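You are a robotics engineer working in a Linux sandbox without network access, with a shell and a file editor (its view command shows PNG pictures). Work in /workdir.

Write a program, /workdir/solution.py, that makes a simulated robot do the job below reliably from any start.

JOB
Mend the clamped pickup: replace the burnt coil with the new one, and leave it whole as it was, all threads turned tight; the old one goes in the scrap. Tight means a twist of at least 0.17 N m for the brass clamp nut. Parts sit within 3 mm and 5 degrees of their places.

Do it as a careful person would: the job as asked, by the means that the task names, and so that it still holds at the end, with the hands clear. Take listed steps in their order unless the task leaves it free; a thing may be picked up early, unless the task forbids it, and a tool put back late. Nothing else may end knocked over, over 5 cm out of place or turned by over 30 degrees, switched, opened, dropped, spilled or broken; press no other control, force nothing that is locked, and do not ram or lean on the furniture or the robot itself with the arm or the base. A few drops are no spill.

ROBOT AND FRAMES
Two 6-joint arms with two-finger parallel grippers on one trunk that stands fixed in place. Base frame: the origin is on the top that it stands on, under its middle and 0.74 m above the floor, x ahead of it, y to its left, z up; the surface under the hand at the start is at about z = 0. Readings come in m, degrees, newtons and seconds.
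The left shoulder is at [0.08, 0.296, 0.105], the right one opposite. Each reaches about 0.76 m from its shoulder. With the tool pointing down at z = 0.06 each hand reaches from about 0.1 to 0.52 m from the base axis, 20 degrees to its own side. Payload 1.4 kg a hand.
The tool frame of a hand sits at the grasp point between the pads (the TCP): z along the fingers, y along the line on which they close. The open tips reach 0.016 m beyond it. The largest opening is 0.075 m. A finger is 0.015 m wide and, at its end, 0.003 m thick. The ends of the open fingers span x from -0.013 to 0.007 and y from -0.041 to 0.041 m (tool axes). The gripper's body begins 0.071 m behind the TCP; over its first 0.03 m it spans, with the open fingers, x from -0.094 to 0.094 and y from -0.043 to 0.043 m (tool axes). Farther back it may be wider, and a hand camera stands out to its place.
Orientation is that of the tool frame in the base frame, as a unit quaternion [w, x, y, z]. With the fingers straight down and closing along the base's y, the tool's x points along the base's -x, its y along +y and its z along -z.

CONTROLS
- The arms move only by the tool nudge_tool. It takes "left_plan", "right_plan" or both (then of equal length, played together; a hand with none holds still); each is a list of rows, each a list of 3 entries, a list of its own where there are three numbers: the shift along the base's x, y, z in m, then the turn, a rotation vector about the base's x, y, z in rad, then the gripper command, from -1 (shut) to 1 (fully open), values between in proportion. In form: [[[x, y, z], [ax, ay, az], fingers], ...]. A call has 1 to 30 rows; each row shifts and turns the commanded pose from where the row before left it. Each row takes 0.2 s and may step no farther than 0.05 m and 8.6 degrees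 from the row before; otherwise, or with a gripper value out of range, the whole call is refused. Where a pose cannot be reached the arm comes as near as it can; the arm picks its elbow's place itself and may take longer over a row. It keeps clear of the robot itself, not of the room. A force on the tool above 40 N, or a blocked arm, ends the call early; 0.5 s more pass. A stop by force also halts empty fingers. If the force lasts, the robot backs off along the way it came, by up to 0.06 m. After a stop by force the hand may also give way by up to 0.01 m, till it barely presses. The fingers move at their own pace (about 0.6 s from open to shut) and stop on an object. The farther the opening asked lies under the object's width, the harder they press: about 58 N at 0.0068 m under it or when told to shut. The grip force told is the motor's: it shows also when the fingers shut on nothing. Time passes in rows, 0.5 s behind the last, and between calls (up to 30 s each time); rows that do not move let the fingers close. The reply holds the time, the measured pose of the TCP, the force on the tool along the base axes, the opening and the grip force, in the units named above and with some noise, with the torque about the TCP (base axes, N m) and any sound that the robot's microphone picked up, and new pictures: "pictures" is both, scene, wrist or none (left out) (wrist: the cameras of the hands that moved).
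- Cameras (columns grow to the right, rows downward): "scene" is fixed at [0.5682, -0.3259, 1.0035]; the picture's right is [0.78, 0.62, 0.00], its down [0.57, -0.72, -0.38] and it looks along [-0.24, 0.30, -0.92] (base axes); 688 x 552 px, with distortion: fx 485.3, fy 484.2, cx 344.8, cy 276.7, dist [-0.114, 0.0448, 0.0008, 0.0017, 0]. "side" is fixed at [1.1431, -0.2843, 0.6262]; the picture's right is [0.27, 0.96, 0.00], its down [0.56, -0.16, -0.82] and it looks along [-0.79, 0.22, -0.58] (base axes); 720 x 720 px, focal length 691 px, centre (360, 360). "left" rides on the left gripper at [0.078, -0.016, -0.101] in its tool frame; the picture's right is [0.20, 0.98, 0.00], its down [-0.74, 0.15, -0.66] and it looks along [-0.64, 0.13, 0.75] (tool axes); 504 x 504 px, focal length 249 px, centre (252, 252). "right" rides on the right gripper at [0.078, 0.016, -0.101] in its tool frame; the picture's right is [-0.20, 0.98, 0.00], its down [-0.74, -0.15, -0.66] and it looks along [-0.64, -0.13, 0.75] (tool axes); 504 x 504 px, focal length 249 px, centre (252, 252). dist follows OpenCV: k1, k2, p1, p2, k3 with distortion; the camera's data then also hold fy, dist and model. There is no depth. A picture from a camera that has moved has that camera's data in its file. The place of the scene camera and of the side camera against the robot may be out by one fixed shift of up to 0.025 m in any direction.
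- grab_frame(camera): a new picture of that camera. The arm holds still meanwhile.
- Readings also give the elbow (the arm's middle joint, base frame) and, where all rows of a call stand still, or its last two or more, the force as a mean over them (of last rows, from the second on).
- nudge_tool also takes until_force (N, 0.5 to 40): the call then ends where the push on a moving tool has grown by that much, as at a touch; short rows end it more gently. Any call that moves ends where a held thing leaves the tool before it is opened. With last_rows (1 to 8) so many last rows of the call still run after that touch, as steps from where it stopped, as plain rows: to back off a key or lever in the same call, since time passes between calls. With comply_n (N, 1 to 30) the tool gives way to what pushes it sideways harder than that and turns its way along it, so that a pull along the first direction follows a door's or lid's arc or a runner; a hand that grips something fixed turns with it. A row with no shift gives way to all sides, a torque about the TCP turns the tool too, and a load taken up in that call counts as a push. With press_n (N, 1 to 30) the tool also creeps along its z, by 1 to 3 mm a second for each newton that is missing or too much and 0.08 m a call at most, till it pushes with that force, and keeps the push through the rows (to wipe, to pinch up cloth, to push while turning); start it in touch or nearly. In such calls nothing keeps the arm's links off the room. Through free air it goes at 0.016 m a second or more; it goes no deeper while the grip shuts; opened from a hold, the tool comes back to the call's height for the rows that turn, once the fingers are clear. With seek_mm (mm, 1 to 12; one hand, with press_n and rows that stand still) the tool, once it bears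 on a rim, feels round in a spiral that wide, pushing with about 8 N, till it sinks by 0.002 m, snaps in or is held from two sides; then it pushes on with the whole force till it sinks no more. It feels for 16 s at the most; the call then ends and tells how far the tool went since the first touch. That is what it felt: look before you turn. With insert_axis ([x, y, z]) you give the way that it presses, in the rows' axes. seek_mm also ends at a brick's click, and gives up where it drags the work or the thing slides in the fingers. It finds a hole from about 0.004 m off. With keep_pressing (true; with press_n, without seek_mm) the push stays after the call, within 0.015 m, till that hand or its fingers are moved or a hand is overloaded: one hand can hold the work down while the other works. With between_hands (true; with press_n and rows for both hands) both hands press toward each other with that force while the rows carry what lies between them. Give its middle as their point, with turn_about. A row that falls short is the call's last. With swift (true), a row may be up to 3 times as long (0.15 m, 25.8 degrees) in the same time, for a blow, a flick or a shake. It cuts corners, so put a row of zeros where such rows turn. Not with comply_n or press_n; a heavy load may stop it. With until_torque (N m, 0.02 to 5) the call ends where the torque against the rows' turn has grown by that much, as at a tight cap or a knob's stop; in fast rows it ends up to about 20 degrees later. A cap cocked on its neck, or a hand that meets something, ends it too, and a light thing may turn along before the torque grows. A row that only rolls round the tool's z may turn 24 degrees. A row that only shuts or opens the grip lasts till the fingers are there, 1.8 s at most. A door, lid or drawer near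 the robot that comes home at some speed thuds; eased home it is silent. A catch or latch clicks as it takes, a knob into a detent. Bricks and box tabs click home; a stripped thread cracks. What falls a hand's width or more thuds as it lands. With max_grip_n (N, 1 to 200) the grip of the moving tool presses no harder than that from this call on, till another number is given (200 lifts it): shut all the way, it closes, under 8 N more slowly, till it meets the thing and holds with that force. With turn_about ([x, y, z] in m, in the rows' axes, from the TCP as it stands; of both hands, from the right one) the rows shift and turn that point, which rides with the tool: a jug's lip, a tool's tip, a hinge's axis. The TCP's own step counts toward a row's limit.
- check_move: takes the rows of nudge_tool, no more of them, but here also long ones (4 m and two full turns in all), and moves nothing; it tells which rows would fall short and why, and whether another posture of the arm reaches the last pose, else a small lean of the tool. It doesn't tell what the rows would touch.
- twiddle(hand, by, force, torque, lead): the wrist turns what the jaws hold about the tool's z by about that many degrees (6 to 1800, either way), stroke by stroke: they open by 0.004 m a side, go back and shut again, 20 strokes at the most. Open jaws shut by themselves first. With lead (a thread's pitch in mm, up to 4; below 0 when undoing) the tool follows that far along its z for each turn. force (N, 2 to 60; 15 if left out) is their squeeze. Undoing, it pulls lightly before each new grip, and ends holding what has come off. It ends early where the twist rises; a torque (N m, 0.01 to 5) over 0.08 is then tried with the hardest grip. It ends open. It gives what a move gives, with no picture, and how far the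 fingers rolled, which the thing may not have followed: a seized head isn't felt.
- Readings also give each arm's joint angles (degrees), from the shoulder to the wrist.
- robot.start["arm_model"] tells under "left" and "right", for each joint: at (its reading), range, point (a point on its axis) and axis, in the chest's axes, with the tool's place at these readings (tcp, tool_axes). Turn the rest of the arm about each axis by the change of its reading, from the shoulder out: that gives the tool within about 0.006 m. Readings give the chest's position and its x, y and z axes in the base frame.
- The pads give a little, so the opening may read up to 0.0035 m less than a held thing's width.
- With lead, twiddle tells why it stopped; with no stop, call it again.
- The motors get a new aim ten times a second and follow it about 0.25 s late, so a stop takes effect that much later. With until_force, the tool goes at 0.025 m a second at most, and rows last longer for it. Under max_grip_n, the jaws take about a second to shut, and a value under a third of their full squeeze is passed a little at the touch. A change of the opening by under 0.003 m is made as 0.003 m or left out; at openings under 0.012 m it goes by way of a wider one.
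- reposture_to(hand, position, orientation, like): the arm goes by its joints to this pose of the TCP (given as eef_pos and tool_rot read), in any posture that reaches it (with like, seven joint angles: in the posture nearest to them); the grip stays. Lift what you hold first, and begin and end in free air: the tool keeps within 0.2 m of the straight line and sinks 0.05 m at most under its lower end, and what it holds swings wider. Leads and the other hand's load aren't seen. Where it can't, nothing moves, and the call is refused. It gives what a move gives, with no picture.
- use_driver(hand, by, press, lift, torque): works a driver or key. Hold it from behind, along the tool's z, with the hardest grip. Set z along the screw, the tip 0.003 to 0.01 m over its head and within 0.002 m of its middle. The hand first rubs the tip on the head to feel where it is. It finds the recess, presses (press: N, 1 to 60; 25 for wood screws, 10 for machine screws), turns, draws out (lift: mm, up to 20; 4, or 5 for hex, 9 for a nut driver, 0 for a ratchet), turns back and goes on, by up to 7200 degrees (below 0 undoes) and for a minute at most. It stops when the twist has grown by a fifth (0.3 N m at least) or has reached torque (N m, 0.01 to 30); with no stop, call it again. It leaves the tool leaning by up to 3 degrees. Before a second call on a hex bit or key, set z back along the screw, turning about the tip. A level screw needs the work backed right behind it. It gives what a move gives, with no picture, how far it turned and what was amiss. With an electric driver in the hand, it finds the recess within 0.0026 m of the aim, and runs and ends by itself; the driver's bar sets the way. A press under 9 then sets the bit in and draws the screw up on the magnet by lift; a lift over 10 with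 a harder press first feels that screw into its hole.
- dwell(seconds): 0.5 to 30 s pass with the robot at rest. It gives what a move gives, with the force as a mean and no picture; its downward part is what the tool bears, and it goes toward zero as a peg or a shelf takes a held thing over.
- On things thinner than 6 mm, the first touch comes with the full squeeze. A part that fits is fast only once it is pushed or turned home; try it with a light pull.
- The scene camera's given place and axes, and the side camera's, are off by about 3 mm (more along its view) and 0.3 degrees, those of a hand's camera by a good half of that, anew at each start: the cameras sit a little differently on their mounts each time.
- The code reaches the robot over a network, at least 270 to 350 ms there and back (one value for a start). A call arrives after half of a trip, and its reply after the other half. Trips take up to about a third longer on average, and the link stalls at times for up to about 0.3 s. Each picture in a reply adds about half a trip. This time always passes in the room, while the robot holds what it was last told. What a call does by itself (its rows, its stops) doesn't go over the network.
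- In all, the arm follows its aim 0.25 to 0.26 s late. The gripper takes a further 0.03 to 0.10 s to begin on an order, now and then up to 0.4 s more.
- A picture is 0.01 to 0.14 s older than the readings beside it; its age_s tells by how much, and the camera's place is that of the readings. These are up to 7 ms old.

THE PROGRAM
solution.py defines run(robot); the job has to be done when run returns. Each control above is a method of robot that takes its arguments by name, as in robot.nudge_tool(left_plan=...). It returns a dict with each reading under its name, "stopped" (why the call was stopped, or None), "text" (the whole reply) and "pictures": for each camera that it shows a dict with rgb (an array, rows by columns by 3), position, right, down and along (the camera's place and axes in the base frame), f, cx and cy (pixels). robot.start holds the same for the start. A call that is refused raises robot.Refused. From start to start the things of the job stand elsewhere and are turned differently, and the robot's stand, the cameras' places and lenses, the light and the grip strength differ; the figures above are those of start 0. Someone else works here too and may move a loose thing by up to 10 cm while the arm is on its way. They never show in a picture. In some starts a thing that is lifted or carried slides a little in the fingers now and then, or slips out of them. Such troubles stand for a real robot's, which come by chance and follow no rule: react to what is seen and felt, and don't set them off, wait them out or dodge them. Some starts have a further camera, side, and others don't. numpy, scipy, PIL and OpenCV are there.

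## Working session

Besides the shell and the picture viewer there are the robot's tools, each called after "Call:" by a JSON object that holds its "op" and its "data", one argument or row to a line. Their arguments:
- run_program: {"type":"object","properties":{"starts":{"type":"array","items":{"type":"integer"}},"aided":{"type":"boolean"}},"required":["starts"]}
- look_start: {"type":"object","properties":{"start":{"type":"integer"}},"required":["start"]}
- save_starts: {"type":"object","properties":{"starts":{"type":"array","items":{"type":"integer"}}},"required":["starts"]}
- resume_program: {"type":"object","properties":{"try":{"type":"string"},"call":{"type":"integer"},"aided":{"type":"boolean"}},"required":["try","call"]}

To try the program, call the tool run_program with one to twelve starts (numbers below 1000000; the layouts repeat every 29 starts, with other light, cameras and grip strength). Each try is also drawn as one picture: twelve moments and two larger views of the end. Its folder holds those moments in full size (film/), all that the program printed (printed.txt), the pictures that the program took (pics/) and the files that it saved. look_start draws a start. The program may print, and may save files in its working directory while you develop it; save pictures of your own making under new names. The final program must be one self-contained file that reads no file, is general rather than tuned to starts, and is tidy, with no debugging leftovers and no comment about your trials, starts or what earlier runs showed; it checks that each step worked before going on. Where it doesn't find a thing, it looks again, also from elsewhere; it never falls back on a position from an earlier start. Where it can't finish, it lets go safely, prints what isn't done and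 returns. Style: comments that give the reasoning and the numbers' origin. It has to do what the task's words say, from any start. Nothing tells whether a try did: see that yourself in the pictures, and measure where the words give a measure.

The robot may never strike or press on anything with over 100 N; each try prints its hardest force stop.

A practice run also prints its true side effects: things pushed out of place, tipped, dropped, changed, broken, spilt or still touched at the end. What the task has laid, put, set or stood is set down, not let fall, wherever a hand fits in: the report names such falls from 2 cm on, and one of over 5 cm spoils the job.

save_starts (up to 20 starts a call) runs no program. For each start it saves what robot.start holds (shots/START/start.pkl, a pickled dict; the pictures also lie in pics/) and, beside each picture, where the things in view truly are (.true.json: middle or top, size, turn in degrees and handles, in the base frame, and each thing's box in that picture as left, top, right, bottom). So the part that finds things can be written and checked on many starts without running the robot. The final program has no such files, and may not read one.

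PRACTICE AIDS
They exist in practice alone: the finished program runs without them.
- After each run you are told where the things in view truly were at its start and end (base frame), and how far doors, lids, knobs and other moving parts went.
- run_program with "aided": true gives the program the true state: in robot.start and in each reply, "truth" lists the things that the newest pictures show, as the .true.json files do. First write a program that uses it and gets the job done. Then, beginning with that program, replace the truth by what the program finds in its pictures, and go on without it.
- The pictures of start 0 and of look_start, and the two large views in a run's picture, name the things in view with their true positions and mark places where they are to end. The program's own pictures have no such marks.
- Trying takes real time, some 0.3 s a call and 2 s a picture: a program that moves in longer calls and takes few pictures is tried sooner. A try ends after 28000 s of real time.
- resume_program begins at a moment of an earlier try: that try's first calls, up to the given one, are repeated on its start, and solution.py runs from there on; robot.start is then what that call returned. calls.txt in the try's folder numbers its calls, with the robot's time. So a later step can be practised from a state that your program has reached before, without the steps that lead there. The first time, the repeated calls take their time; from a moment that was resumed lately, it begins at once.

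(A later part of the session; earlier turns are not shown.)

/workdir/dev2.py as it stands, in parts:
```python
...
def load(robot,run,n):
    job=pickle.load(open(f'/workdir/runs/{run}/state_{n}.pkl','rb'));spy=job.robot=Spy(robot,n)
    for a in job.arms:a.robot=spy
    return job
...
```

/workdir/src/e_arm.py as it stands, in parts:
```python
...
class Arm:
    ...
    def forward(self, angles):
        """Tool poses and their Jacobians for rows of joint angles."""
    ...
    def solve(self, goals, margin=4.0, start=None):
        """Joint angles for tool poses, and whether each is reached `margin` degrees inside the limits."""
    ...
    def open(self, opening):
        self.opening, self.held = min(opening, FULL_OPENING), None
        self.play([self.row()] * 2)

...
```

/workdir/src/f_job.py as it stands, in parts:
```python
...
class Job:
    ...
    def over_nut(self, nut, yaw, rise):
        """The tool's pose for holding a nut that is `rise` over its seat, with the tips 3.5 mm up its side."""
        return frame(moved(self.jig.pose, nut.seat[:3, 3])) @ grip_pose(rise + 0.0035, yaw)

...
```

```bash
cd /workdir; cat src/f_job.py
```

```text
# ---------------------------------------------------------------- the job

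TRAVEL = 0.105  # TCP height at which a held part clears the studs by 2 cm
GRIP = 40  # N for carrying and for running the nuts
PLAY = 0.022  # how much wider than a part the fingers open
PAD = np.array([-0.002, 0, TIP])  # middle of the pads' ends in the tool frame
SURE, LIKELY = 0.6, 0.35  # shares of matching edges; glare can wash out half of them
MIDDLE = np.array([0.28, 0.0])  # where both arms reach well


def turned(pose, yaw):
    return pose @ level(yaw=yaw)


def levelled(pose):
    return level(*pose[:3, 3], yaw_of(pose))


def grip_pose(height, yaw=0.0, pitch=0.0, lean=0.0):
    """The tool's pose in a thing's frame, with the fingertips `height` over its underside."""
    axes = Rotation.from_euler("ZXY", [yaw, lean, pitch], degrees=True).as_matrix()
    return frame(UP * height, axes) @ DOWN @ frame(-PAD)


class Job:
    def __init__(self, robot):
        self.robot = robot
        self.arms = [Arm(robot, "left"), Arm(robot, "right")]
        self.arm = None  # the one that works at the jig
        self.jig, self.tray = Thing("jig", JIG, not_bench), Thing("scrap tray", TRAY, red_plastic)
        self.burnt = Thing("burnt coil", COIL, scorched, (0, 0, 0.025), 0.012)
        self.coil = Thing("new coil", COIL, orange, (0, 0, 0.025), 0.012)
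        self.cover = Thing("cover", COVER, cream, (0, 0, 0.025), 0.013)
        self.bar = Thing("clamp bar", BAR, blue_paint, (0, 0, 0.043), 0.023)
        self.nuts = [Thing("clamp nut", NUT, brass, (x, 0, 0.053), 0.013) for x in (-STUD_X, STUD_X)]
        self.parts = [self.burnt, self.coil, self.cover, self.bar, *self.nuts]
        self.fitted = {part: part.seat for part in self.parts if part is not self.coil}  # poses on the jig
        self.rolls = {}  # for each nut, the tool headings between which it can be turned
        self.scene_shift = np.zeros(3)
        self.bench_views = []

    # ------------------------------------------------------------ finding things

    def fixed_view(self, camera):
        picture = self.robot.grab_frame(camera=camera)["pictures"][camera]
        return View(picture, frame(self.scene_shift * (camera == "scene")) @ camera_pose(picture))

    def jig_shape(self, without=None):
        shape = list(JIG)
        if self.cover not in self.fitted:
            shape += MAGNETS + PINS
        for part, pose in self.fitted.items():
            if part is not without:
                shape += placed(part.shape, pose)
        return shape

    def spot(self, view, thing, low=(0, -0.6), high=(0.95, 0.6)):
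        """The best place for a thing in a wide view and its merit, which is about 1.8 for a clear sight."""
        found = []
        for pose, merit in patches(view, thing, low, high, 5):
            if merit > 0.3 and not self.taken(pose, thing):
                shape = self.jig_shape() if thing is self.jig else thing.shape
                pose, match = locate(view, shape, pose, spread(6, 1, 0.5, 4))
                if thing is self.jig:  # glare may leave nothing of it but the outline
                    match = (match + fit(view, JIG[:1], pose, pose, spread(2, 1, 0.5, 2), reaches=(2, 1.5))[1]) / 2
                found.append((pose, merit + match))
        return max(found, key=lambda pair: pair[1], default=(None, 0))

    def taken(self, pose, thing):
        return any(other is not thing and other.pose is not None and other not in self.fitted
                   and norm(other.pose[:2, 3] - pose[:2, 3]) < 0.4 * other.width for other in self.parts)

    def outlooks(self):
        """Views of the bench: the fixed cameras', then more with each arm swung to the middle."""
        cameras = [camera for camera in ("scene", "side") if camera in self.robot.start["pictures"]]
        for camera in cameras:
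            yield self.fixed_view(camera)
        for arm in self.arms:
            self.make_way(arm)
            inward = -45 * np.sign(arm.pivots[0, 1])
            for roll in (0, 70, -70):
                goal = level(*arm.pivots[0, :2], 0.16, inward) @ level(0.28, yaw=roll) @ DOWN
                if arm.is_clear(goal):
                    arm.travel(goal, TRAVEL)
                    yield arm.look()
                    if roll == 0:
                        yield from map(self.fixed_view, cameras)

    def find(self, thing):
        """Search the bench. A poorer sight counts only after every outlook has been tried."""
        best = (None, 0)
        for view in self.outlooks():
            best = max(best, self.spot(view, thing), key=lambda pair: pair[1])
            if best[1] > 1.5:
                break
        if best[1] < 1.15:
            raise Mishap(f"the {thing.name} is nowhere to be seen")
        thing.pose = levelled(best[0])

    def see(self, arm, view, thing, near):
        """Place a thing in a hand picture; `near` says that it was seen from close by before."""
        shape = self.jig_shape() if thing is self.jig else thing.shape
        others = placed(arm.held.shape, arm.held.pose) if arm.held else []
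        if thing is not self.jig and self.jig.pose is not None:
            others += placed(self.jig_shape(), self.jig.pose)
        tilt, last = arm.tilt_doubt, thing.pose
        pose, match = locate(view, shape, last, spread(2.5, 2, tilt, 1.5), others)
        enough = near and match > LIKELY and norm(pose[:3, 3] - last[:3, 3]) < 0.006
        if match < 0.75 and not (enough and match > SURE):
            guesses = [last] + [guess for guess, merit in patches(view, thing, last[:2, 3] - 0.2, last[:2, 3] + 0.2, 2)
                                if merit > 0.4 and not self.taken(guess, thing)]
            for guess in guesses:
                if thing is not self.jig or guess is last or abs(wrapped(yaw_of(guess) - yaw_of(last))) < 90:
                    guess = guess.copy()
                else:
                    guess = turned(guess, 180)
                loose = thing is not self.jig and thing is not self.tray
                doubt = spread(12, 5, 8 if loose else tilt, 0.1 if thing.round else 5)
                other, better = locate(view, shape, guess, doubt, others)
                if better > match + 0.1:
                    pose, match, enough = other, better, False
                if match > 0.75:
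                    break
        self.note("see", thing, view, pose, match)
        if match < SURE and not enough:
            return False
        thing.pose = pose
        if thing is self.jig:
            for part, place in self.fitted.items():
                part.pose = pose @ place
        return True

    def see_jig(self, view):
        if not self.see(self.arm, view, self.jig, near=True):
            self.jig.pose = None
            raise Mishap("the jig is not where it was")

    def see_held(self, arm, view):
        """The pads fix a held thing sideways; along them it may have slid or tipped."""
        thing = arm.held
        guess = arm.pose @ arm.grasp
        doubt = np.r_[0.003, 0.001, 0.003, np.radians([1.5, 3 if thing.round else 5, 1.5])]
        pose, match = locate(view, thing.shape, guess, doubt)
        if match < SURE:
            other, better = locate(view, thing.shape, guess, doubt * [3, 1, 2, 1, 3, 1])
            if better > match + 0.1:
                pose, match = other, better
        self.note("held", thing, view, pose, match)
        thing.pose = pose if match > LIKELY else guess
        arm.grasp = inv(arm.pose) @ thing.pose

    def see_fitted(self, view, part):
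        """Measure where a part sits on the jig; returns how far over its seat that is."""
        self.see_jig(view)
        others = placed(self.jig_shape(without=part), self.jig.pose)
        doubt = spread(0.7, 2.5, 0.7, 0.1) if part.round else spread(1.5, 2.5, 2, 1.5)
        pose, match = locate(view, part.shape, part.pose, doubt, [block for block in others if block.block not in JIG[1:]])
        self.note("fitted", part, view, pose, match)
        if match < LIKELY:
            return None
        part.pose, self.fitted[part] = pose, inv(self.jig.pose) @ pose
        return self.fitted[part][2, 3] - part.seat[2, 3]

    def note(self, *args):
        pass

    # ------------------------------------------------------------ choosing poses and places

    def headroom(self, points, without=None):
        """Height of points over the jig, the tray or the part beneath them, taken a little too wide."""
        top = np.zeros(points.shape[:-1])
        for thing in (self.jig, self.tray, *self.parts):
            if thing.pose is None or thing is without or thing in self.fitted or any(a.held is thing for a in self.arms):
                continue
            x, y, _ = np.moveaxis(abs(moved(inv(thing.pose), points)), -1, 0)
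            outside = np.maximum(x - thing.length / 2, y - thing.width / 2)
            height = np.where(outside < 0.004, thing.height, 0)
            if thing is self.tray:
                height = np.where(outside < -0.012, TRAY_FLOOR, height)
            if thing is self.jig and without not in self.fitted:
                height = np.where((outside < 0.004) & (y < 0.02), STUD_TOP, height)
            top = np.maximum(top, height + (height > 0) * thing.pose[2, 3])
        return points[..., 2] - top

    def choose(self, arm, goals, costs, rise=None, check=True):
        """Index of the cheapest tool pose that the arm can come down on, or None."""
        goals = np.array(goals)
        angles, reached = arm.solve(goals)
        above = goals.copy()
        above[:, 2, 3] = np.maximum(TRAVEL, goals[:, 2, 3]) if rise is None else goals[:, 2, 3] + rise
        reached &= arm.solve(above)[1]
        costs = np.asarray(costs) + (angles[:, 5] / 120) ** 4
        for index in [index for index in np.argsort(costs) if reached[index]][:12]:
            if not check or arm.is_clear(above[index], goals[index]):
                return index
        return None

    def best_grip(self, arm, thing, slanted=False, check=True):
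        """The tool's pose in the thing's frame for taking it, or None; far things need a slanted hand."""
        yaws = range(0, 360, 30) if thing.round else (0, 180)
        slants = [(pitch, lean) for pitch in (steps(40, 10) if slanted else [0]) for lean in (steps(12, 6) if slanted else [0])]
        gap = 0.003 if thing in self.fitted else 0.002
        options = [(yaw, pitch, lean) for yaw in yaws for pitch, lean in slants]
        grips = [grip_pose(gap + 0.01 * np.sin(np.radians(abs(pitch))) + 0.025 * np.sin(np.radians(abs(lean))), yaw, pitch, lean)
                 for yaw, pitch, lean in options]
        goals = [thing.pose @ grip for grip in grips]
        points = hand_points(thing.width + PLAY)
        room = [self.headroom(moved(goal, points[points[:, 2] < 0.01]), thing).min() for goal in goals]
        costs = [abs(pitch) / 20 + abs(lean) / 4 + 500 * max(0, 0.006 - spare) for (_, pitch, lean), spare in zip(options, room)]
        index = self.choose(arm, goals, costs, check=check)
        return None if index is None else grips[index]

    def free_places(self, thing, near, yaw):
        """Level poses on bare mat or bare board with room for the fingers, nearest first."""
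        cell = 0.005
        points = grid(np.arange(0, 0.65, cell), np.arange(-0.6, 0.6, cell), 0)[:, :, 0]
        fresh = self.fixed_view("scene")
        views = self.bench_views + [fresh]
        votes = [np.nansum([view.share(colour, points + UP * height) for view in views], axis=0)
                 for colour, height in ((mat, 0), (board, BOARD_TOP))]
        surfaces = [(votes[0] > 0) & (votes[1] == 0), (votes[1] > 0) & (votes[0] == 0)]
        # What is neither and wider than any thing of the job may be tall: the leaflet, an arm's base.
        wide = cv2.getStructuringElement(cv2.MORPH_ELLIPSE, (23, 23))
        tall = cv2.morphologyEx(np.uint8(votes[0] + votes[1] == 0), cv2.MORPH_OPEN, wide)
        away = cv2.distanceTransform(1 - tall, cv2.DIST_L2, 5) * cell > 0.1
        used = np.zeros(points.shape[:2], bool)
        for colour in (orange, red_plastic):
            used |= cv2.erode(np.uint8(fresh.share(colour, points + UP * 0.015) == 1), np.ones((3, 3))) > 0
        for other in (self.jig, self.tray, *self.parts):
            if other is not thing and other.pose is not None:
                margin = 0.02 if other is self.jig else 0.008
                local = abs(moved(inv(other.pose), points))
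                used |= (local[..., 0] < other.length / 2 + margin) & (local[..., 1] < other.width / 2 + margin)
        places = []
        for surface, height in zip(surfaces, (0, BOARD_TOP)):
            solid = cv2.morphologyEx(np.uint8(surface), cv2.MORPH_CLOSE, np.ones((2, 2)))
            room = cv2.distanceTransform(solid * ~used, cv2.DIST_L2, 5) * cell
            for turn in steps(0 if thing.round else 90, 15):
                heading = level(yaw=yaw + turn)[:2, 0]
                fits = away & (room > thing.width / 2 + 0.022)
                for share in (-1, -0.5, 0.5, 1):
                    offset = np.rint(share * heading * (thing.length - thing.width) / 2 / cell).astype(int)
                    fits &= np.roll(room, offset, axis=(0, 1)) > thing.width / 2 + 0.015
                for x, y, _ in points[::2, ::2][fits[::2, ::2]]:
                    places.append((np.hypot(x - near[0], y - near[1]) + abs(turn) / 2000, x, y, height, yaw + turn))
        self.note("map", surfaces, away, used)
        return [level(*place[1:]) for place in sorted(places)]

    # ------------------------------------------------------------ taking and setting down

    def make_way(self, arm):
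        """Send the other arm back to where it stood at the start, which is known to be clear."""
        other = self.arms[arm is self.arms[0]]
        if other.held:
            self.park(other)
        self.send_home(other)

    def send_home(self, arm):
        if abs(arm.angles - arm.home).max() > 5:
            arm.travel(arm.forward(arm.home[None] + arm.offsets)[0][0], TRAVEL + 0.02)

    def take(self, arm, thing, slanted=False):
        self.make_way(arm)
        arm.opening = thing.width + PLAY
        on_jig, near = thing in self.fitted, False
        for _ in range(5):
            grip = self.best_grip(arm, thing, slanted, check=not near)
            if grip is None:
                raise Mishap(f"the {arm.side} hand cannot get at the {thing.name}")
            goal = thing.pose @ grip
            if near:
                arm.settle(lifted(goal, thing.height + 0.006), 0.002)
            else:
                arm.travel(lifted(goal, 0.05), TRAVEL)
            view, before = arm.look(), thing.pose
            if on_jig:
                self.see_jig(view)
            elif not self.see(arm, view, thing, near):
                thing.pose = None
                raise Mishap(f"the {thing.name} is not where it was")
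            change = untwist(inv(before) @ thing.pose)
            if near and norm(change[:3]) < 0.006:
                break
            near = norm(change[:3]) < 0.035 and abs(change[5]) < 0.3
        else:
            raise Mishap(f"the {thing.name} does not hold still in the pictures")
        arm.settle(thing.pose @ grip, 0.0012)
        width = arm.shut(GRIP)
        if abs(width + 0.001 - thing.width) > 0.004:
            raise Mishap(f"the fingers missed the {thing.name}")
        arm.held, arm.grasp = thing, inv(grip)
        self.lift(arm)

    def lift(self, arm):
        """Draw the held thing straight up, slowly for as long as it is on the pins or studs."""
        thing, start = arm.held, arm.pose
        axis = self.jig.pose[:3, 2] if thing in self.fitted else UP
        self.fitted.pop(thing, None)
        if arm.move(frame(axis * (thing.entry + 0.004)) @ start, stride=0.005, bound=True):
            raise Mishap(f"the {thing.name} does not come off")
        self.see_held(arm, arm.look())

    def touch_down(self, arm, goal):
        """Lower the tool onto `goal`, or till it bears. Friction can feign a touch, so an early one is passed."""
        for _ in range(3):
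            arm.move(lifted(goal, -0.003), stride=0.004, until_force=5)
            if arm.pose[2, 3] - goal[2, 3] < 0.004:
                break

    def let_go(self, arm, rise=0.04):
        thing = arm.held
        thing.pose = arm.pose @ arm.grasp
        arm.open(thing.width + PLAY)
        arm.move(lifted(arm.pose, rise), stride=0.015)

    def park(self, arm, taker=None):
        """Set the held thing down near the jig, or where the `taker` reaches it with an upright hand."""
        thing = arm.held
        places = self.free_places(thing, MIDDLE if taker else thing.pose[:2, 3], yaw_of(thing.pose))[:1500]
        if thing.round:
            places = [turned(place, yaw) for place in places[:300] for yaw in (0, -60, 60)]
        costs = np.arange(len(places)) / 200
        if taker and places:
            fits = [taker.solve([place @ grip_pose(0.002, yaw) for place in places], 12)[1] for yaw in (0, 180)]
            costs += 100 * ~(fits[0] | fits[1])
        index = self.choose(arm, [place @ inv(arm.grasp) for place in places], costs) if places else None
        if index is None:
            raise Mishap(f"there is no room for the {thing.name}")
        arm.travel(lifted(places[index], 0.025) @ inv(arm.grasp), TRAVEL)
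        self.see_held(arm, arm.look())
        self.touch_down(arm, places[index] @ inv(arm.grasp))
        self.let_go(arm)
        if not self.see(arm, arm.look(), thing, near=True):
            thing.pose = None

    def fetch(self, arm, thing):
        """Get a loose thing into an upright hand, by way of the middle if it lies out of that hand's reach."""
        for _ in range(3):
            if thing.pose is None:
                self.find(thing)
            if self.best_grip(arm, thing, check=False) is not None:
                return self.take(arm, thing)
            by_distance = sorted(self.arms, key=lambda one: norm(one.pivots[0, :2] - thing.pose[:2, 3]))
            helpers = [one for slanted in (False, True) for one in by_distance
                       if self.best_grip(one, thing, slanted, check=False) is not None]
            if not helpers:
                break
            self.take(helpers[0], thing, slanted=True)
            self.park(helpers[0], taker=arm)
        thing.pose = None
        raise Mishap(f"the {thing.name} is out of reach")

    # ------------------------------------------------------------ the jig

    def survey(self):
        """Find the jig, and learn the nearer arm's errors from pictures of it in the poses it will work in."""
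        self.find(self.jig)
        from_afar = self.jig.pose
        arm = self.arm = min(self.arms, key=lambda one: norm(one.pivots[0, :2] - from_afar[:2, 3]))
        self.make_way(arm)
        for near in (False, True):
            goals = [self.jig.pose @ grip_pose(0.11, yaw) for yaw in range(0, 360, 30)]
            index = self.choose(arm, goals, np.zeros(len(goals)))
            if index is None:
                raise Mishap("the jig is out of reach")
            arm.travel(goals[index], TRAVEL)
            view = arm.look()
            if not self.see(arm, view, self.jig, near):
                raise Mishap("the jig is not where it seemed to be")
            sightings = [(arm.read_pose, arm.angles, inv(arm.pose) @ self.jig.pose)]
            self.jig.pose = arm.calibrate(sightings)
        pictures = [(view, sightings[0])]
        for nut in self.nuts:
            low, high = self.roll_range(nut)
            for yaw in (low, (low + high) / 2, high):
                arm.travel(self.over_nut(nut, yaw, 0.022), 0.09)
                view = arm.look()
                if self.see(arm, view, self.jig, near=False):
                    sightings.append((arm.read_pose, arm.angles, inv(arm.pose) @ self.jig.pose))
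                    pictures.append((view, sightings[-1]))
                    self.jig.pose = arm.calibrate(sightings)
        if len(sightings) < 4:
            raise Mishap("the jig shows too poorly")
        for view, (read_pose, angles, _) in pictures:
            view.pose = arm.corrected(read_pose, angles, arm.offsets) @ arm.mount
        self.bench_views = [view for view, _ in pictures]
        for part, place in self.fitted.items():
            part.pose = self.jig.pose @ place
        shift = self.jig.pose[:3, 3] - from_afar[:3, 3]
        if norm(shift) < 0.035:
            self.scene_shift += shift

    def over_nut(self, nut, yaw, rise):
        """The tool's pose for holding a nut that is `rise` over its seat, with the tips 3.5 mm up its side."""
        return frame(moved(self.jig.pose, nut.seat[:3, 3])) @ grip_pose(rise + 0.0035, yaw)

    def roll_range(self, nut):
        """The widest run of tool headings over a nut that the arm's joints, base and mast allow."""
        arm = self.arm
        away = moved(self.jig.pose, nut.seat[:3, 3]) - arm.pivots[0]
        yaws = np.degrees(np.arctan2(away[1], away[0])) + steps(120, 10)
        good = arm.solve([self.over_nut(nut, yaw, 0) for yaw in yaws], 10)[1]
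        if good.any() and not arm.is_clear(*(self.over_nut(nut, yaw, 0) for yaw in yaws[good])):
            blocked = [reached and not arm.is_clear(self.over_nut(nut, yaw, 0)) for yaw, reached in zip(yaws, good)]
            good &= np.convolve(blocked, np.ones(3), "same") == 0  # stay a step off where it is blocked
        runs = [run for run in np.split(np.arange(len(yaws)), np.flatnonzero(np.diff(good)) + 1) if good[run[0]]]
        run = max(runs, key=len, default=[])
        if len(run) < 4:
            raise Mishap("there is no room to turn a nut")
        self.rolls[nut] = yaws[run[0]], yaws[run[-1]]
        return self.rolls[nut]

    def rise_of(self, nut):
        return self.fitted[nut][2, 3] - nut.seat[2, 3]

    def sweep(self, nut, start, end, lead=0.0, **options):
        """Roll about the nut's axis, following its thread if `lead` is given."""
        yaws = np.linspace(start, end, 2 + int(abs(end - start) / 7.5))
        rise = self.rise_of(nut)
        return self.arm.move(*(self.over_nut(nut, yaw, rise + lead * (yaw - start) / 360) for yaw in yaws[1:]), **options)

    def straddle(self, nut, yaw):
        """Bring the open fingers down on either side of a nut."""
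        arm = self.arm
        self.make_way(arm)
        arm.opening = nut.width + PLAY
        arm.travel(self.over_nut(nut, yaw, 0.025), 0.09)
        self.see_fitted(arm.look(), nut)
        arm.settle(self.over_nut(nut, yaw, self.rise_of(nut)))

    def grip_nut(self, nut, yaw, force):
        self.arm.settle(self.over_nut(nut, yaw, self.rise_of(nut)), 0.001)
        if abs(self.arm.shut(force) - 0.023) > 0.003:
            raise Mishap("the fingers missed the nut")

    def unscrew(self, nut):
        """Turn a nut left until it has stopped rising; then it lies loose on its stud."""
        arm = self.arm
        low, high = self.rolls[nut]
        self.straddle(nut, low)
        turns = self.rise_of(nut) / PITCH if self.rise_of(nut) > 0.002 else 0
        for stroke in range(60):
            if stroke % 2 == 0:
                self.see_fitted(arm.look(), nut)
                if turns > THREAD_LENGTH / PITCH + 0.7 and self.rise_of(nut) > THREAD_LENGTH - 0.0012:
                    return
            self.grip_nut(nut, low, GRIP if stroke else FULL_GRIP)
            if self.sweep(nut, low, high, PITCH, bound=True):
                raise Mishap("the nut does not turn")
            turns += (high - low) / 360
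            self.fitted[nut] = lifted(nut.seat, min(self.rise_of(nut) + PITCH * (high - low) / 360, THREAD_LENGTH))
            arm.open(nut.width + PLAY)
            if self.sweep(nut, high, low):
                raise Mishap("the hand was stopped over the nut")
        raise Mishap("the nut does not come off")

    def take_off(self, part):
        if part in self.fitted:
            if part.round:
                self.unscrew(part)
                self.grip_nut(part, self.rolls[part][0], GRIP)
                self.arm.held, self.arm.grasp = part, inv(grip_pose(0.0035))
                self.lift(self.arm)
            else:
                self.take(self.arm, part)
        if self.arm.held is part:
            self.park(self.arm, taker=self.arms[self.arm is self.arms[0]] if part is self.burnt else None)

    def line_up(self, part, seat, height, within):
        """Hold the part `height` over its seat, judged by pictures that show both it and the jig."""
        arm = self.arm
        for _ in range(6):
            arm.settle(self.jig.pose @ lifted(seat, height) @ inv(arm.grasp), within / 2)
            error = self.misplacement(part, seat)
            if np.hypot(*error[:2]) + abs(error[5]) * (part.length - part.width) / 2 < within:
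                break

    def misplacement(self, part, seat):
        view = self.arm.look()
        self.see_held(self.arm, view)
        self.see_jig(view)
        error = untwist(inv(self.jig.pose @ seat) @ part.pose)
        self.note("error", error)
        return error

    def put_on(self, part):
        arm = self.arm
        if arm.held is not part:
            self.fetch(arm, part)
        rest = lifted(part.seat, THREAD_LENGTH * part.round)
        entry = part.entry - THREAD_LENGTH * part.round
        seats = [turned(rest, yaw) for yaw in (range(0, 360, 15) if part.round else (0, 180))]
        clear = STUD_TOP + 0.012 - rest[2, 3]
        goals = [self.jig.pose @ lifted(seat, clear) @ inv(arm.grasp) for seat in seats]
        index = self.choose(arm, goals, np.zeros(len(goals)))
        if index is None:
            raise Mishap(f"the {part.name} cannot be held over the jig")
        seat = seats[index]
        arm.travel(goals[index], TRAVEL)
        self.misplacement(part, seat)
        for _ in range(4):
            self.line_up(part, seat, entry + 0.004, 0.0006)
            self.touch_down(arm, self.jig.pose @ seat @ inv(arm.grasp))
            height = self.misplacement(part, seat)[2]
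            if height > entry - 0.002:
                arm.play([arm.row()] * 3, press_n=8, seek_mm=3)
                height = self.misplacement(part, seat)[2]
            if height < 0.002:
                break
        else:
            raise Mishap(f"the {part.name} does not go on")
        self.let_go(arm, 0.02)
        self.fitted[part] = seat
        self.see_fitted(arm.look(), part)
```

```bash
cd /workdir; cat dev2.py; cat solution.py; cat lib.py; ls runs
```

```text
"""Development wrapper: logs, overlay pictures and state for resuming."""
import sys,glob,types,pickle,time,os
sys.path.insert(0,'/workdir')
core=types.ModuleType('core');sys.modules['core']=core
for f in sorted(glob.glob('/workdir/src/[a-z]_*.py')): exec(compile(open(f).read(),f,'exec'),core.__dict__)
from core import *
np.set_printoptions(precision=1,suppress=True,linewidth=200)
def vec(M): return np.r_[M[:3,3]*1000,np.degrees(rotation_vector(M))]
LOG=None
def log(*a):
    global LOG
    if LOG is None: LOG=open('log.txt','w',buffering=1)
    print(*a,file=LOG)
class Spy:
    def __init__(s,robot,n=0): s.r=robot;s.start=robot.start;s.n=n;s.truth=[];s.k=0
    def __getattr__(s,name):
        if name=='Refused': return s.r.Refused
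        def f(**k):
            r=getattr(s.r,name)(**k);s.n+=1;s.truth=r.get('truth',s.truth);fr=sys._getframe(1);who=[]
            while fr and len(who)<4:
                if fr.f_code.co_name not in('play','move'): who.append(fr.f_code.co_name)
                fr=fr.f_back
            h=k.get('hand') or ('left' if 'left_plan' in k else 'right')
            if h+'_eef_pos' in r:
                extra=[x for x in r['text'].split('\n') if not x.startswith(('left_','right_','time_s','chest','left joints','right joints'))]
                log(f"[{s.n}] {'<'.join(who[:3])} t={r['time_s']} {h[0]} p={np.array(r[h+'_eef_pos'])*1000} F={r[h+'_contact_force']} M={r[h+'_wrist_torque']} w={r[h+'_gripper_width']} j7={r[h+'_joint angles'][6]}",*extra)
            elif name=='check_move' and 'short' in r['text']: log(f'[{s.n}] check',r['text'][:300])
            return r
        return f
def overlay(view,shape,M,z=2):
    im=cv2.resize(view.image.astype(np.uint8)[...,::-1],None,fx=z,fy=z,interpolation=cv2.INTER_CUBIC)
    P,_=outline_of(shape,M,view.pose[:3,3]);P=moved(M,P);ok=view.clear[view.cells(P)]>0
    for a in (view.pixels(P[ok])+.5)*z-.5: cv2.circle(im,tuple(np.round(a*16).astype(int).tolist()),14,(0,0,255),-1,cv2.LINE_AA,4)
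    return im[:760]
def note(job,kind,*a):
    spy=job.robot;os.makedirs('dbg',exist_ok=True)
    if kind=='error': log('      error',np.r_[a[0][:3]*1000,np.degrees(a[0][3:])])
    elif kind=='map':
        (m,b),away,used=a;im=np.zeros(m.shape+(3,),np.uint8);im[m]=(0,160,0);im[b]=(80,40,160);im[~away]//=2;im[used]=255
        cv2.imwrite(f'dbg/{spy.n:04d}_map.png',cv2.resize(im[::-1,::-1],None,fx=3,fy=3,interpolation=cv2.INTER_NEAREST))
    elif kind=='say': log('     ',*a)
    else:
        thing,view,pose,match=a
        log(f'   [{spy.n}] {kind} {thing.name} {match:.2f} at {pose[:3,3]*1000} yaw {yaw_of(pose):.1f} tilt {tilt_of(pose):.1f}'+(f' rel {vec(inv(job.jig.pose)@pose)}' if kind=='fitted' else ''))
        cv2.imwrite(f'dbg/{spy.n:04d}_{kind}_{thing.name.replace(" ","")}.jpg',overlay(view,job.jig_shape() if thing is job.jig else thing.shape,pose),[1,88])
Job.note=note
View.__getstate__=lambda s:{k:(v.astype(np.uint8) if k=='image' else v) for k,v in s.__dict__.items() if k not in('edge_maps','colours')}
def _set(s,d): s.__dict__.update(d);s.image=s.image.astype(np.float32)
View.__setstate__=_set
def save(job,tag=''):
    spy=job.robot;job.robot=None
    for a in job.arms:a.robot=None
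    pickle.dump(job,open(f'state_{spy.n}.pkl','wb'));log(f'=== state {spy.n} {tag}');job.robot=spy
    for a in job.arms:a.robot=spy
def load(robot,run,n):
    job=pickle.load(open(f'/workdir/runs/{run}/state_{n}.pkl','rb'));spy=job.robot=Spy(robot,n)
    for a in job.arms:a.robot=spy
    return job
def tell(job,*names):
    for t in job.robot.truth:
        if any(n in t['name'] for n in names): log('      truth',t['name'],t.get('centre'),t['yaw'],t.get('tilt'))
import sys;sys.path.insert(0,'/workdir')
from dev2 import *
def run(robot):
    job=Job(Spy(robot));job.survey();log('offsets',job.arm.offsets,job.arm.mount[:3,3]*1000,job.rolls.values(),job.scene_shift*1000);save(job,'surveyed')
    job.find(job.coil)
    for p in (*job.nuts,job.bar,job.cover,job.burnt):
        job.take_off(p);tell(job,p.name.split()[-1],'jig');save(job,'off '+p.name)
    for p in (job.coil,job.cover,job.bar,job.nuts[0]):
        job.put_on(p);tell(job,p.name.split()[-1],'jig');save(job,'on '+p.name)
import glob
for f in sorted(glob.glob('/workdir/src/[a-z]_*.py')): exec(compile(open(f).read(),f,'exec'))
np.set_printoptions(precision=2,suppress=True,linewidth=170)
def vec(M): return np.r_[M[:3,3]*1000,np.degrees(rotation_vector(M))]
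def qpose(r,h):
    q=r[h+'_tool_rot'];return frame(r[h+'_eef_pos'],Rotation.from_quat([q[1],q[2],q[3],q[0]]).as_matrix())
def draw(view,items,z=2,crop=True):
    im=cv2.resize(view.image.astype(np.uint8)[...,::-1],None,fx=z,fy=z,interpolation=cv2.INTER_CUBIC);A=[]
    cl=cv2.resize(view.clear,None,fx=z,fy=z,interpolation=cv2.INTER_NEAREST);im[cv2.Canny(cl*255,50,100)>0]=(0,255,255)
    for k,(shape,M) in enumerate(items):
        P,_=outline_of(shape,M,view.pose[:3,3],sum([placed(*o) for j,o in enumerate(items) if j!=k],[]));uv=(view.pixels(moved(M,P))+.5)*z-.5;A.append(uv)
        for a in uv: cv2.circle(im,tuple(np.round(a*16).astype(int).tolist()),14,[(0,0,255),(255,0,255),(0,255,0)][k%3],-1,cv2.LINE_AA,4)
    if crop and A and len(np.vstack(A)):
        A=np.vstack(A);a=np.maximum(A.min(0)-30,0).astype(int);b=(A.max(0)+30).astype(int);im=im[a[1]:b[1],a[0]:b[0]]
    return im
003_start2
004_start2
005_start2
006_start2
007_start15
007_start17
007_start2
007_start25
008_start2
009_start2
010_start2
011_start0
011_start17
011_start2
011_start28
012_start17
012_start2
```

```bash
cd /workdir; grep -v "^   \[" runs/012_start2/log.txt | sed -n 20,110p | cut -c1-230
```

```text
[34] settle<grip_nut<unscrew t=69.1 l p=[269.7 153.6  75.1] F=[-0.2, 0.2, 0.1] M=[-0.02, 0.03, 0.0] w=0.046 j7=-100.0
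[35] shut<grip_nut<unscrew t=70.7 l p=[269.8 153.5  75.1] F=[-1.4, 2.5, -0.3] M=[0.03, -0.05, 0.0] w=0.0225 j7=-100.0
[36] sweep<unscrew<take_off t=77.6 l p=[271.3 155.2  78.3] F=[0.9, -3.1, -6.6] M=[0.05, -0.28, -0.03] w=0.0223 j7=100.2
[37] sweep<unscrew<take_off t=78.6 l p=[271.2 155.3  78.3] F=[1.3, -2.8, -6.7] M=[0.1, -0.18, -0.05] w=0.0223 j7=100.2
[38] open<unscrew<take_off t=80.0 l p=[270.1 153.5  81.1] F=[0.6, 0.2, -0.2] M=[0.04, -0.02, -0.02] w=0.0462 j7=100.6
[39] sweep<unscrew<take_off t=87.0 l p=[268.1 153.8  82.7] F=[0.6, 0.0, 0.9] M=[0.0, 0.01, 0.06] w=0.0462 j7=-98.6
[40] sweep<unscrew<take_off t=88.0 l p=[268.2 153.7  82.7] F=[0.2, -1.3, 0.3] M=[0.01, -0.03, 0.04] w=0.0462 j7=-98.7
[41] settle<grip_nut<unscrew t=89.3 l p=[271.1 154.5  76.1] F=[-1.7, 1.7, -0.6] M=[0.0, -0.03, 0.03] w=0.0462 j7=-100.2
[42] settle<grip_nut<unscrew t=90.5 l p=[270.  154.7  76.2] F=[-1.6, 0.7, -1.0] M=[0.03, -0.03, 0.04] w=0.0462 j7=-100.1
[43] shut<grip_nut<unscrew t=92.6 l p=[270.3 154.4  76.4] F=[-2.0, -0.4, 0.8] M=[0.07, -0.16, 0.02] w=0.0223 j7=-100.3
[44] sweep<unscrew<take_off t=99.5 l p=[269.6 153.1  79.3] F=[4.4, -1.8, -8.5] M=[-0.16, -0.07, -0.06] w=0.0223 j7=100.7
[45] sweep<unscrew<take_off t=100.6 l p=[269.7 153.1  79.3] F=[2.1, -1.4, -7.8] M=[-0.08, -0.06, -0.06] w=0.0223 j7=100.7
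[46] open<unscrew<take_off t=102.0 l p=[269.2 153.3  80.8] F=[1.0, 0.4, -1.6] M=[0.06, -0.07, -0.03] w=0.0465 j7=100.9
[47] sweep<unscrew<take_off t=108.9 l p=[267.9 154.   84.2] F=[1.9, -1.8, 1.0] M=[0.03, 0.06, 0.04] w=0.0465 j7=-98.3
[48] sweep<unscrew<take_off t=109.9 l p=[267.8 154.3  83.9] F=[0.7, -1.9, 0.9] M=[0.02, 0.01, 0.02] w=0.0465 j7=-98.4
[50] settle<grip_nut<unscrew t=111.9 l p=[270.4 153.5  77.9] F=[0.7, -0.1, 1.0] M=[0.0, -0.03, 0.06] w=0.0465 j7=-99.6
[51] settle<grip_nut<unscrew t=113.1 l p=[269.8 154.   76.7] F=[-0.3, 0.3, 1.2] M=[0.0, -0.03, 0.0] w=0.0465 j7=-99.9
[52] shut<grip_nut<unscrew t=115.2 l p=[269.6 153.6  76.3] F=[-1.8, 1.4, 1.4] M=[-0.05, -0.07, -0.04] w=0.0225 j7=-100.0
[53] sweep<unscrew<take_off t=122.2 l p=[269.8 153.2  79.2] F=[2.9, -4.3, -7.7] M=[0.08, 0.06, -0.06] w=0.0225 j7=100.2
[54] sweep<unscrew<take_off t=123.3 l p=[269.6 153.   78.9] F=[1.5, -2.5, -8.4] M=[0.01, -0.04, -0.06] w=0.0225 j7=100.5
[55] open<unscrew<take_off t=124.7 l p=[268.9 152.9  80.2] F=[0.8, -1.1, -1.1] M=[0.03, -0.05, -0.01] w=0.0465 j7=100.8
[56] sweep<unscrew<take_off t=131.6 l p=[268.2 153.3  84.8] F=[0.6, -2.7, 0.9] M=[0.02, 0.05, 0.03] w=0.0465 j7=-98.5
[57] sweep<unscrew<take_off t=132.6 l p=[267.4 153.   84.6] F=[2.6, -0.4, 0.9] M=[-0.04, 0.04, -0.01] w=0.0465 j7=-98.5
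[58] settle<grip_nut<unscrew t=133.9 l p=[270.5 154.8  78.8] F=[0.6, -0.8, 1.5] M=[0.04, -0.03, 0.04] w=0.0465 j7=-99.9
[59] settle<grip_nut<unscrew t=135.2 l p=[269.9 153.6  77.1] F=[1.5, 0.2, 1.4] M=[0.03, -0.04, 0.01] w=0.0465 j7=-99.8
[60] shut<grip_nut<unscrew t=137.2 l p=[269.5 153.   76.6] F=[-0.9, 2.5, -0.7] M=[-0.1, -0.18, -0.05] w=0.023 j7=-100.0
[61] sweep<unscrew<take_off t=144.1 l p=[269.5 152.1  80.2] F=[2.5, -2.5, -5.9] M=[-0.02, -0.2, -0.05] w=0.0223 j7=100.6
[62] sweep<unscrew<take_off t=145.1 l p=[269.5 152.1  80.2] F=[2.3, -3.3, -8.7] M=[-0.02, -0.13, -0.02] w=0.0223 j7=100.6
[63] open<unscrew<take_off t=146.6 l p=[268.5 152.1  81.2] F=[0.9, -0.3, -2.1] M=[0.02, -0.04, 0.0] w=0.0465 j7=100.7
[64] sweep<unscrew<take_off t=153.5 l p=[267.8 152.8  85.4] F=[1.1, -0.6, 0.2] M=[-0.02, 0.02, 0.01] w=0.0465 j7=-97.8
[65] sweep<unscrew<take_off t=154.5 l p=[267.8 152.9  85.4] F=[1.5, -1.9, 0.7] M=[0.03, 0.0, -0.01] w=0.0465 j7=-97.8
[67] settle<grip_nut<unscrew t=156.5 l p=[269.6 152.8  79.2] F=[-1.1, 0.2, 1.2] M=[0.0, 0.01, 0.06] w=0.0465 j7=-99.7
[68] settle<grip_nut<unscrew t=157.7 l p=[268.8 151.3  77. ] F=[1.0, -0.7, 0.8] M=[0.04, 0.0, -0.02] w=0.0465 j7=-99.4
[69] shut<grip_nut<unscrew t=160.0 l p=[267.6 150.8  76. ] F=[-2.0, 2.7, -0.2] M=[-0.07, -0.14, -0.07] w=0.0225 j7=-99.4
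[70] sweep<unscrew<take_off t=166.8 l p=[269.2 152.6  79.7] F=[3.8, -4.1, -6.6] M=[0.12, -0.04, -0.03] w=0.0225 j7=101.4
[71] sweep<unscrew<take_off t=167.9 l p=[268.7 152.2  79.9] F=[2.1, -1.0, -9.0] M=[-0.03, -0.06, -0.04] w=0.0225 j7=101.5
[72] open<unscrew<take_off t=169.3 l p=[267.8 149.8  82. ] F=[0.2, -0.9, -1.9] M=[0.04, -0.04, 0.02] w=0.0465 j7=101.5
[73] sweep<unscrew<take_off t=176.2 l p=[267.1 151.1  85.1] F=[1.1, -1.3, 0.5] M=[0.0, 0.02, 0.01] w=0.0465 j7=-98.0
[74] sweep<unscrew<take_off t=177.2 l p=[267.  151.1  85. ] F=[0.3, -1.8, 0.7] M=[0.01, -0.04, 0.04] w=0.0465 j7=-98.0
[75] settle<grip_nut<unscrew t=178.4 l p=[268.1 152.4  79.5] F=[-0.5, -1.4, 0.7] M=[-0.02, -0.01, -0.01] w=0.0465 j7=-99.2
[76] settle<grip_nut<unscrew t=179.7 l p=[269.1 152.5  78. ] F=[-0.4, -0.6, 0.8] M=[0.02, 0.0, 0.01] w=0.0465 j7=-100.0
[77] settle<grip_nut<unscrew t=180.9 l p=[267.6 150.9  78. ] F=[-0.4, 1.5, -0.8] M=[-0.01, -0.01, -0.02] w=0.0465 j7=-99.3
[78] settle<grip_nut<unscrew t=182.2 l p=[268.7 150.8  78.5] F=[-1.7, 2.4, 0.1] M=[-0.06, 0.02, -0.01] w=0.0465 j7=-99.2
[79] shut<grip_nut<unscrew t=184.4 l p=[268.7 151.8  78.2] F=[-2.1, 1.9, 0.0] M=[-0.11, -0.12, 0.0] w=0.0225 j7=-99.1
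[80] sweep<unscrew<take_off t=191.3 l p=[269.1 150.4  82.1] F=[3.2, -4.1, -7.3] M=[0.09, -0.03, -0.03] w=0.0223 j7=101.7
[81] sweep<unscrew<take_off t=192.3 l p=[268.8 150.2  82.2] F=[1.5, -1.6, -9.8] M=[-0.12, -0.07, -0.01] w=0.0223 j7=101.7
[82] open<unscrew<take_off t=193.8 l p=[267.8 149.9  83.4] F=[0.4, -0.6, -2.6] M=[0.0, -0.06, -0.04] w=0.0462 j7=101.9
[83] sweep<unscrew<take_off t=200.6 l p=[267.9 151.4  86.8] F=[0.7, -1.5, 0.8] M=[-0.03, 0.09, 0.01] w=0.0462 j7=-98.4
[84] sweep<unscrew<take_off t=201.7 l p=[267.8 151.4  86.8] F=[0.8, -1.0, 0.5] M=[-0.01, 0.0, 0.04] w=0.0462 j7=-98.4
[86] settle<grip_nut<unscrew t=203.7 l p=[267.8 151.2  79.3] F=[0.6, -1.8, -0.4] M=[0.03, 0.03, 0.02] w=0.0462 j7=-98.6
[87] shut<grip_nut<unscrew t=205.8 l p=[268.3 150.4  79.2] F=[1.2, -1.9, 1.3] M=[-0.03, 0.08, 0.04] w=0.0223 j7=-98.7
[88] sweep<unscrew<take_off t=212.7 l p=[268.5 150.8  82.9] F=[0.8, -2.0, -7.2] M=[0.02, -0.06, -0.03] w=0.0223 j7=101.0
[89] sweep<unscrew<take_off t=213.8 l p=[268.3 150.7  83. ] F=[0.0, -1.7, -9.3] M=[-0.11, -0.07, -0.05] w=0.0223 j7=101.1
[90] open<unscrew<take_off t=215.2 l p=[267.3 150.6  84.2] F=[1.1, -0.9, -1.9] M=[0.03, -0.03, 0.01] w=0.0465 j7=101.3
[91] sweep<unscrew<take_off t=222.0 l p=[267.1 149.1  88.2] F=[2.2, -1.1, 0.4] M=[0.01, 0.0, 0.04] w=0.0465 j7=-97.8
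[92] sweep<unscrew<take_off t=223.1 l p=[267.  149.1  88.2] F=[2.5, -2.0, 0.5] M=[0.01, 0.01, 0.02] w=0.0465 j7=-97.8
[93] settle<grip_nut<unscrew t=224.3 l p=[268.3 151.3  80.2] F=[-1.8, 1.7, -0.8] M=[-0.02, 0.0, 0.06] w=0.0465 j7=-98.9
[94] settle<grip_nut<unscrew t=225.6 l p=[267.7 150.5  79.7] F=[-1.0, -0.4, -0.3] M=[0.0, -0.01, -0.01] w=0.0465 j7=-98.8
[95] shut<grip_nut<unscrew t=227.6 l p=[267.5 149.7  79.7] F=[-0.4, -1.3, 0.3] M=[-0.12, -0.13, 0.0] w=0.0223 j7=-99.2
[96] sweep<unscrew<take_off t=234.5 l p=[268.3 149.1  82.9] F=[2.9, -2.8, -8.1] M=[-0.17, -0.11, -0.06] w=0.0223 j7=101.4
[97] sweep<unscrew<take_off t=235.5 l p=[268.2 149.2  82.9] F=[1.8, -3.0, -8.4] M=[-0.03, -0.02, -0.01] w=0.0223 j7=101.6
[98] open<unscrew<take_off t=237.0 l p=[266.9 149.3  84.8] F=[0.0, 0.3, -0.1] M=[0.02, -0.02, 0.0] w=0.0465 j7=101.8
[99] sweep<unscrew<take_off t=243.9 l p=[266.3 150.2  86.5] F=[1.1, -1.3, 0.2] M=[-0.01, 0.06, 0.02] w=0.0465 j7=-97.8
[100] sweep<unscrew<take_off t=244.9 l p=[266.1 150.2  86.5] F=[0.9, -1.2, 0.4] M=[0.01, 0.03, 0.03] w=0.0465 j7=-97.8
[102] settle<grip_nut<unscrew t=247.0 l p=[267.9 149.3  82.5] F=[-0.8, 0.0, 0.9] M=[0.0, -0.03, 0.03] w=0.0465 j7=-98.4
[103] settle<grip_nut<unscrew t=248.2 l p=[268.  149.4  80.8] F=[0.3, -0.2, 0.5] M=[0.01, -0.01, 0.05] w=0.0465 j7=-98.9
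[104] shut<grip_nut<unscrew t=250.3 l p=[267.1 148.9  79.8] F=[-1.0, 2.2, -0.2] M=[-0.04, -0.09, -0.05] w=0.0225 j7=-99.1
[105] sweep<unscrew<take_off t=257.1 l p=[267.8 149.8  84. ] F=[2.9, -2.5, -6.8] M=[0.08, 0.0, -0.03] w=0.0223 j7=101.8
[106] sweep<unscrew<take_off t=258.2 l p=[267.6 149.8  84. ] F=[3.7, -2.2, -7.7] M=[0.05, 0.02, -0.01] w=0.0223 j7=101.8
[107] open<unscrew<take_off t=259.7 l p=[267.  149.4  85.3] F=[0.5, -1.2, -1.3] M=[0.01, -0.06, 0.01] w=0.0465 j7=101.7
[108] sweep<unscrew<take_off t=266.6 l p=[266.2 147.5  89.1] F=[1.7, -1.6, 1.3] M=[-0.01, 0.03, 0.06] w=0.0465 j7=-97.0
[109] sweep<unscrew<take_off t=267.6 l p=[266.1 147.6  89.1] F=[0.8, -1.6, 0.6] M=[0.0, -0.01, 0.05] w=0.0465 j7=-97.0
[110] settle<grip_nut<unscrew t=268.9 l p=[268.2 150.   82.9] F=[-0.1, -0.1, 0.6] M=[0.03, -0.03, -0.04] w=0.0465 j7=-98.6
[111] settle<grip_nut<unscrew t=270.1 l p=[267.5 149.3  80.8] F=[-0.8, 1.6, -1.4] M=[0.0, -0.01, -0.02] w=0.0465 j7=-99.1
[112] shut<grip_nut<unscrew t=272.2 l p=[266.8 148.6  80.4] F=[-2.0, 1.8, -0.2] M=[-0.15, -0.2, -0.02] w=0.023 j7=-99.1
[113] sweep<unscrew<take_off t=279.1 l p=[266.1 147.3  86.1] F=[0.4, -0.8, -1.4] M=[-0.01, -0.04, -0.04] w=0.0225 j7=101.9
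[114] sweep<unscrew<take_off t=280.1 l p=[266.  146.9  86.5] F=[0.9, -0.9, -1.3] M=[-0.03, -0.01, -0.05] w=0.0225 j7=102.2
[115] open<unscrew<take_off t=281.5 l p=[266.1 146.9  86.4] F=[-0.1, 0.0, -0.1] M=[-0.02, 0.0, 0.0] w=0.0465 j7=102.1
[116] sweep<unscrew<take_off t=288.4 l p=[267.9 150.2  87.2] F=[1.2, -0.7, 0.2] M=[-0.01, -0.02, 0.03] w=0.0465 j7=-98.2
[117] sweep<unscrew<take_off t=289.4 l p=[267.9 150.3  87.2] F=[0.8, -0.8, -0.2] M=[-0.01, -0.01, 0.03] w=0.0465 j7=-98.1
[119] settle<grip_nut<unscrew t=291.5 l p=[266.5 149.4  82.9] F=[0.5, -0.1, 0.6] M=[-0.01, 0.01, 0.04] w=0.0465 j7=-98.4
[120] settle<grip_nut<unscrew t=292.7 l p=[265.8 149.1  81.5] F=[-0.7, 0.0, 0.7] M=[0.01, 0.02, 0.01] w=0.0465 j7=-98.4
[121] shut<grip_nut<unscrew t=294.8 l p=[266.1 148.4  80.5] F=[-1.4, 1.7, -0.4] M=[-0.03, -0.05, -0.05] w=0.023 j7=-98.8
[122] sweep<unscrew<take_off t=298.7 l p=[277.3 134.1  77.7] F=[-0.2, 0.4, 0.4] M=[-0.01, -0.09, 0.0] w=0.0 j7=-10.3 stopped in row 14 (left hand): the held thing left the tool; the commanded pose is now the measured one
```

```bash
cd /workdir; cat > t5.py <<'E'
from dev2 import *
import glob
class R: start=None
f=sorted(glob.glob('runs/012_start2/state_*.pkl'));print(f)
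job=pickle.load(open(f[0],'rb'))
arm=job.arm;nut=job.nuts[0];lo,hi=job.rolls[nut];print(lo,hi,arm.limits)
goals=np.array([job.over_nut(nut,y,0) for y in np.linspace(lo,hi,12)])
a0,_=arm.solve(goals[:1])
for st in (a0[0],None):
    an,ok=arm.solve(goals,0,st)
    pl,tr=arm.forward(an)[0],arm.forward(an+arm.offsets)[0]
    c=pl@inv(tr)@goals
    print(np.c_[an,ok,c[:,:3,3]*1000])
E
python3 t5.py; grep -v "^   \[" runs/012_start17/log.txt | sed -n 22,36p | cut -c1-200
```

```text
['runs/012_start2/state_22.pkl']
-143.28914189107914 76.71085810892086 [[-148.  -88.   20.  -88.    2. -118.]
 [ 173.  118.  175.   88.  178.  118.]]
[[  43.6   -6.9  122.5   61.9   88.9 -100.2    1.   270.9  154.8   74.8]
 [  43.5   -3.6  119.6   61.6   88.9  -80.3    1.   270.6  155.4   74.1]
 [  42.4   -0.6  116.8   61.5   88.9  -61.4    1.   270.2  155.9   73.4]
 [  40.5    1.9  114.3   61.5   88.9  -43.3    1.   269.9  156.3   73. ]
 [  38.     3.6  112.4   61.5   88.9  -25.8    1.   269.7  156.6   72.9]
 [  35.1    4.5  111.5   61.6   88.9   -8.7    1.   269.5  156.8   72.9]
 [  32.2    4.5  111.5   61.6   88.9    8.4    1.   269.5  156.7   73.1]
 [  29.4    3.6  112.5   61.5   88.9   25.6    1.   269.7  156.6   73.6]
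 [  26.9    1.8  114.4   61.5   88.9   43.1    1.   270.   156.3   74.2]
 [  25.    -0.7  116.9   61.5   88.9   61.2    1.   270.4  156.    74.9]
 [  31.2  -34.6  140.1   71.2   89.1 -118.     0.   268.7  153.7   81.8]
 [  32.9  -31.   138.4   69.5   89.2 -118.     0.   269.3  153.2   81. ]]
[[  43.6   -6.9  122.5   61.9   88.9 -100.2    1.   270.9  154.8   74.8]
 [  43.5   -3.6  119.6   61.6   88.9  -80.3    1.   270.6  155.4   74.1]
 [  42.4   -0.6  116.8   61.5   88.9  -61.4    1.   270.2  155.9   73.4]
 [  40.5    1.9  114.3   61.5   88.9  -43.3    1.   269.9  156.3   73. ]
 [  38.     3.6  112.4   61.5   88.9  -25.8    1.   269.7  156.6   72.9]
 [  35.1    4.5  111.5   61.6   88.9   -8.7    1.   269.5  156.8   72.9]
 [  32.2    4.5  111.5   61.6   88.9    8.4    1.   269.5  156.7   73.1]
 [  29.4    3.6  112.5   61.5   88.9   25.6    1.   269.7  156.6   73.6]
 [  26.9    1.8  114.4   61.5   88.9   43.1    1.   270.   156.3   74.2]
 [  25.    -0.7  116.9   61.5   88.9   61.2    1.   270.4  156.    74.9]
 [  23.9   -3.8  119.8   61.6   88.9   80.1    1.   271.   155.6   75.7]
 [  23.9   -7.   122.7   62.    88.9  100.1    1.   271.5  155.2   76.4]]
[36] sweep<unscrew<take_off t=82.2 r p=[ 321.9 -198.2   76.8] F=[2.8, 1.0, 1.0] M=[-0.01, 0.01, 0.07] w=0.0463 j7=99.3
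[37] sweep<unscrew<take_off t=83.2 r p=[ 321.8 -198.2   76.7] F=[2.1, 1.2, 0.5] M=[0.02, 0.0, 0.04] w=0.0463 j7=99.3
[38] settle<grip_nut<unscrew t=84.4 r p=[ 321.7 -200.7   74.4] F=[0.9, 0.9, 0.9] M=[0.0, -0.01, 0.05] w=0.0463 j7=100.1
[39] settle<grip_nut<unscrew t=85.6 r p=[ 322.4 -201.9   73.1] F=[0.9, 0.1, -0.3] M=[-0.03, 0.03, 0.03] w=0.0463 j7=100.1
[40] settle<grip_nut<unscrew t=86.8 r p=[ 323.  -200.5   73.6] F=[-0.8, 0.2, -0.9] M=[0.02, -0.01, -0.04] w=0.0463 j7=100.1
[41] shut<grip_nut<unscrew t=89.0 r p=[ 322.1 -200.3   74.7] F=[2.6, -0.3, 2.5] M=[-0.06, 0.16, -0.01] w=0.0225 j7=100.0
[42] sweep<unscrew<take_off t=95.8 r p=[ 325.3 -201.3   76.7] F=[3.1, -0.2, -2.1] M=[0.14, -0.1, -0.05] w=0.0225 j7=-101.8
[43] sweep<unscrew<take_off t=96.8 r p=[ 325.3 -201.3   76.7] F=[3.0, 1.4, -3.8] M=[0.06, -0.04, -0.03] w=0.0225 j7=-101.7
[44] open<unscrew<take_off t=98.4 r p=[ 325.2 -201.6   77.1] F=[1.8, 0.8, -1.0] M=[-0.02, -0.03, -0.04] w=0.0464 j7=-101.7
[45] sweep<unscrew<take_off t=105.2 r p=[ 321.7 -197.    77.9] F=[3.1, -0.7, -0.2] M=[-0.01, -0.01, -0.01] w=0.0464 j7=99.4
[46] sweep<unscrew<take_off t=106.2 r p=[ 321.8 -197.2   77.8] F=[2.4, -0.4, 0.7] M=[0.0, -0.01, 0.01] w=0.0464 j7=99.5
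[48] settle<grip_nut<unscrew t=108.1 r p=[ 322.  -201.7   73.8] F=[2.2, 1.2, 0.8] M=[-0.01, 0.04, 0.01] w=0.0464 j7=100.2
[49] settle<grip_nut<unscrew t=109.3 r p=[ 323.7 -200.7   74.9] F=[-0.2, 0.0, -0.7] M=[0.0, -0.04, 0.02] w=0.0464 j7=100.2
[50] settle<grip_nut<unscrew t=110.5 r p=[ 323.1 -200.1   74.8] F=[2.2, 0.6, 0.6] M=[0.0, 0.02, 0.05] w=0.0464 j7=100.3
[51] shut<grip_nut<unscrew t=113.2 r p=[ 322.2 -200.5   74.4] F=[-0.1, 0.0, -0.1] M=[0.01, 0.04, -0.02] w=0.023 j7=100.3
```

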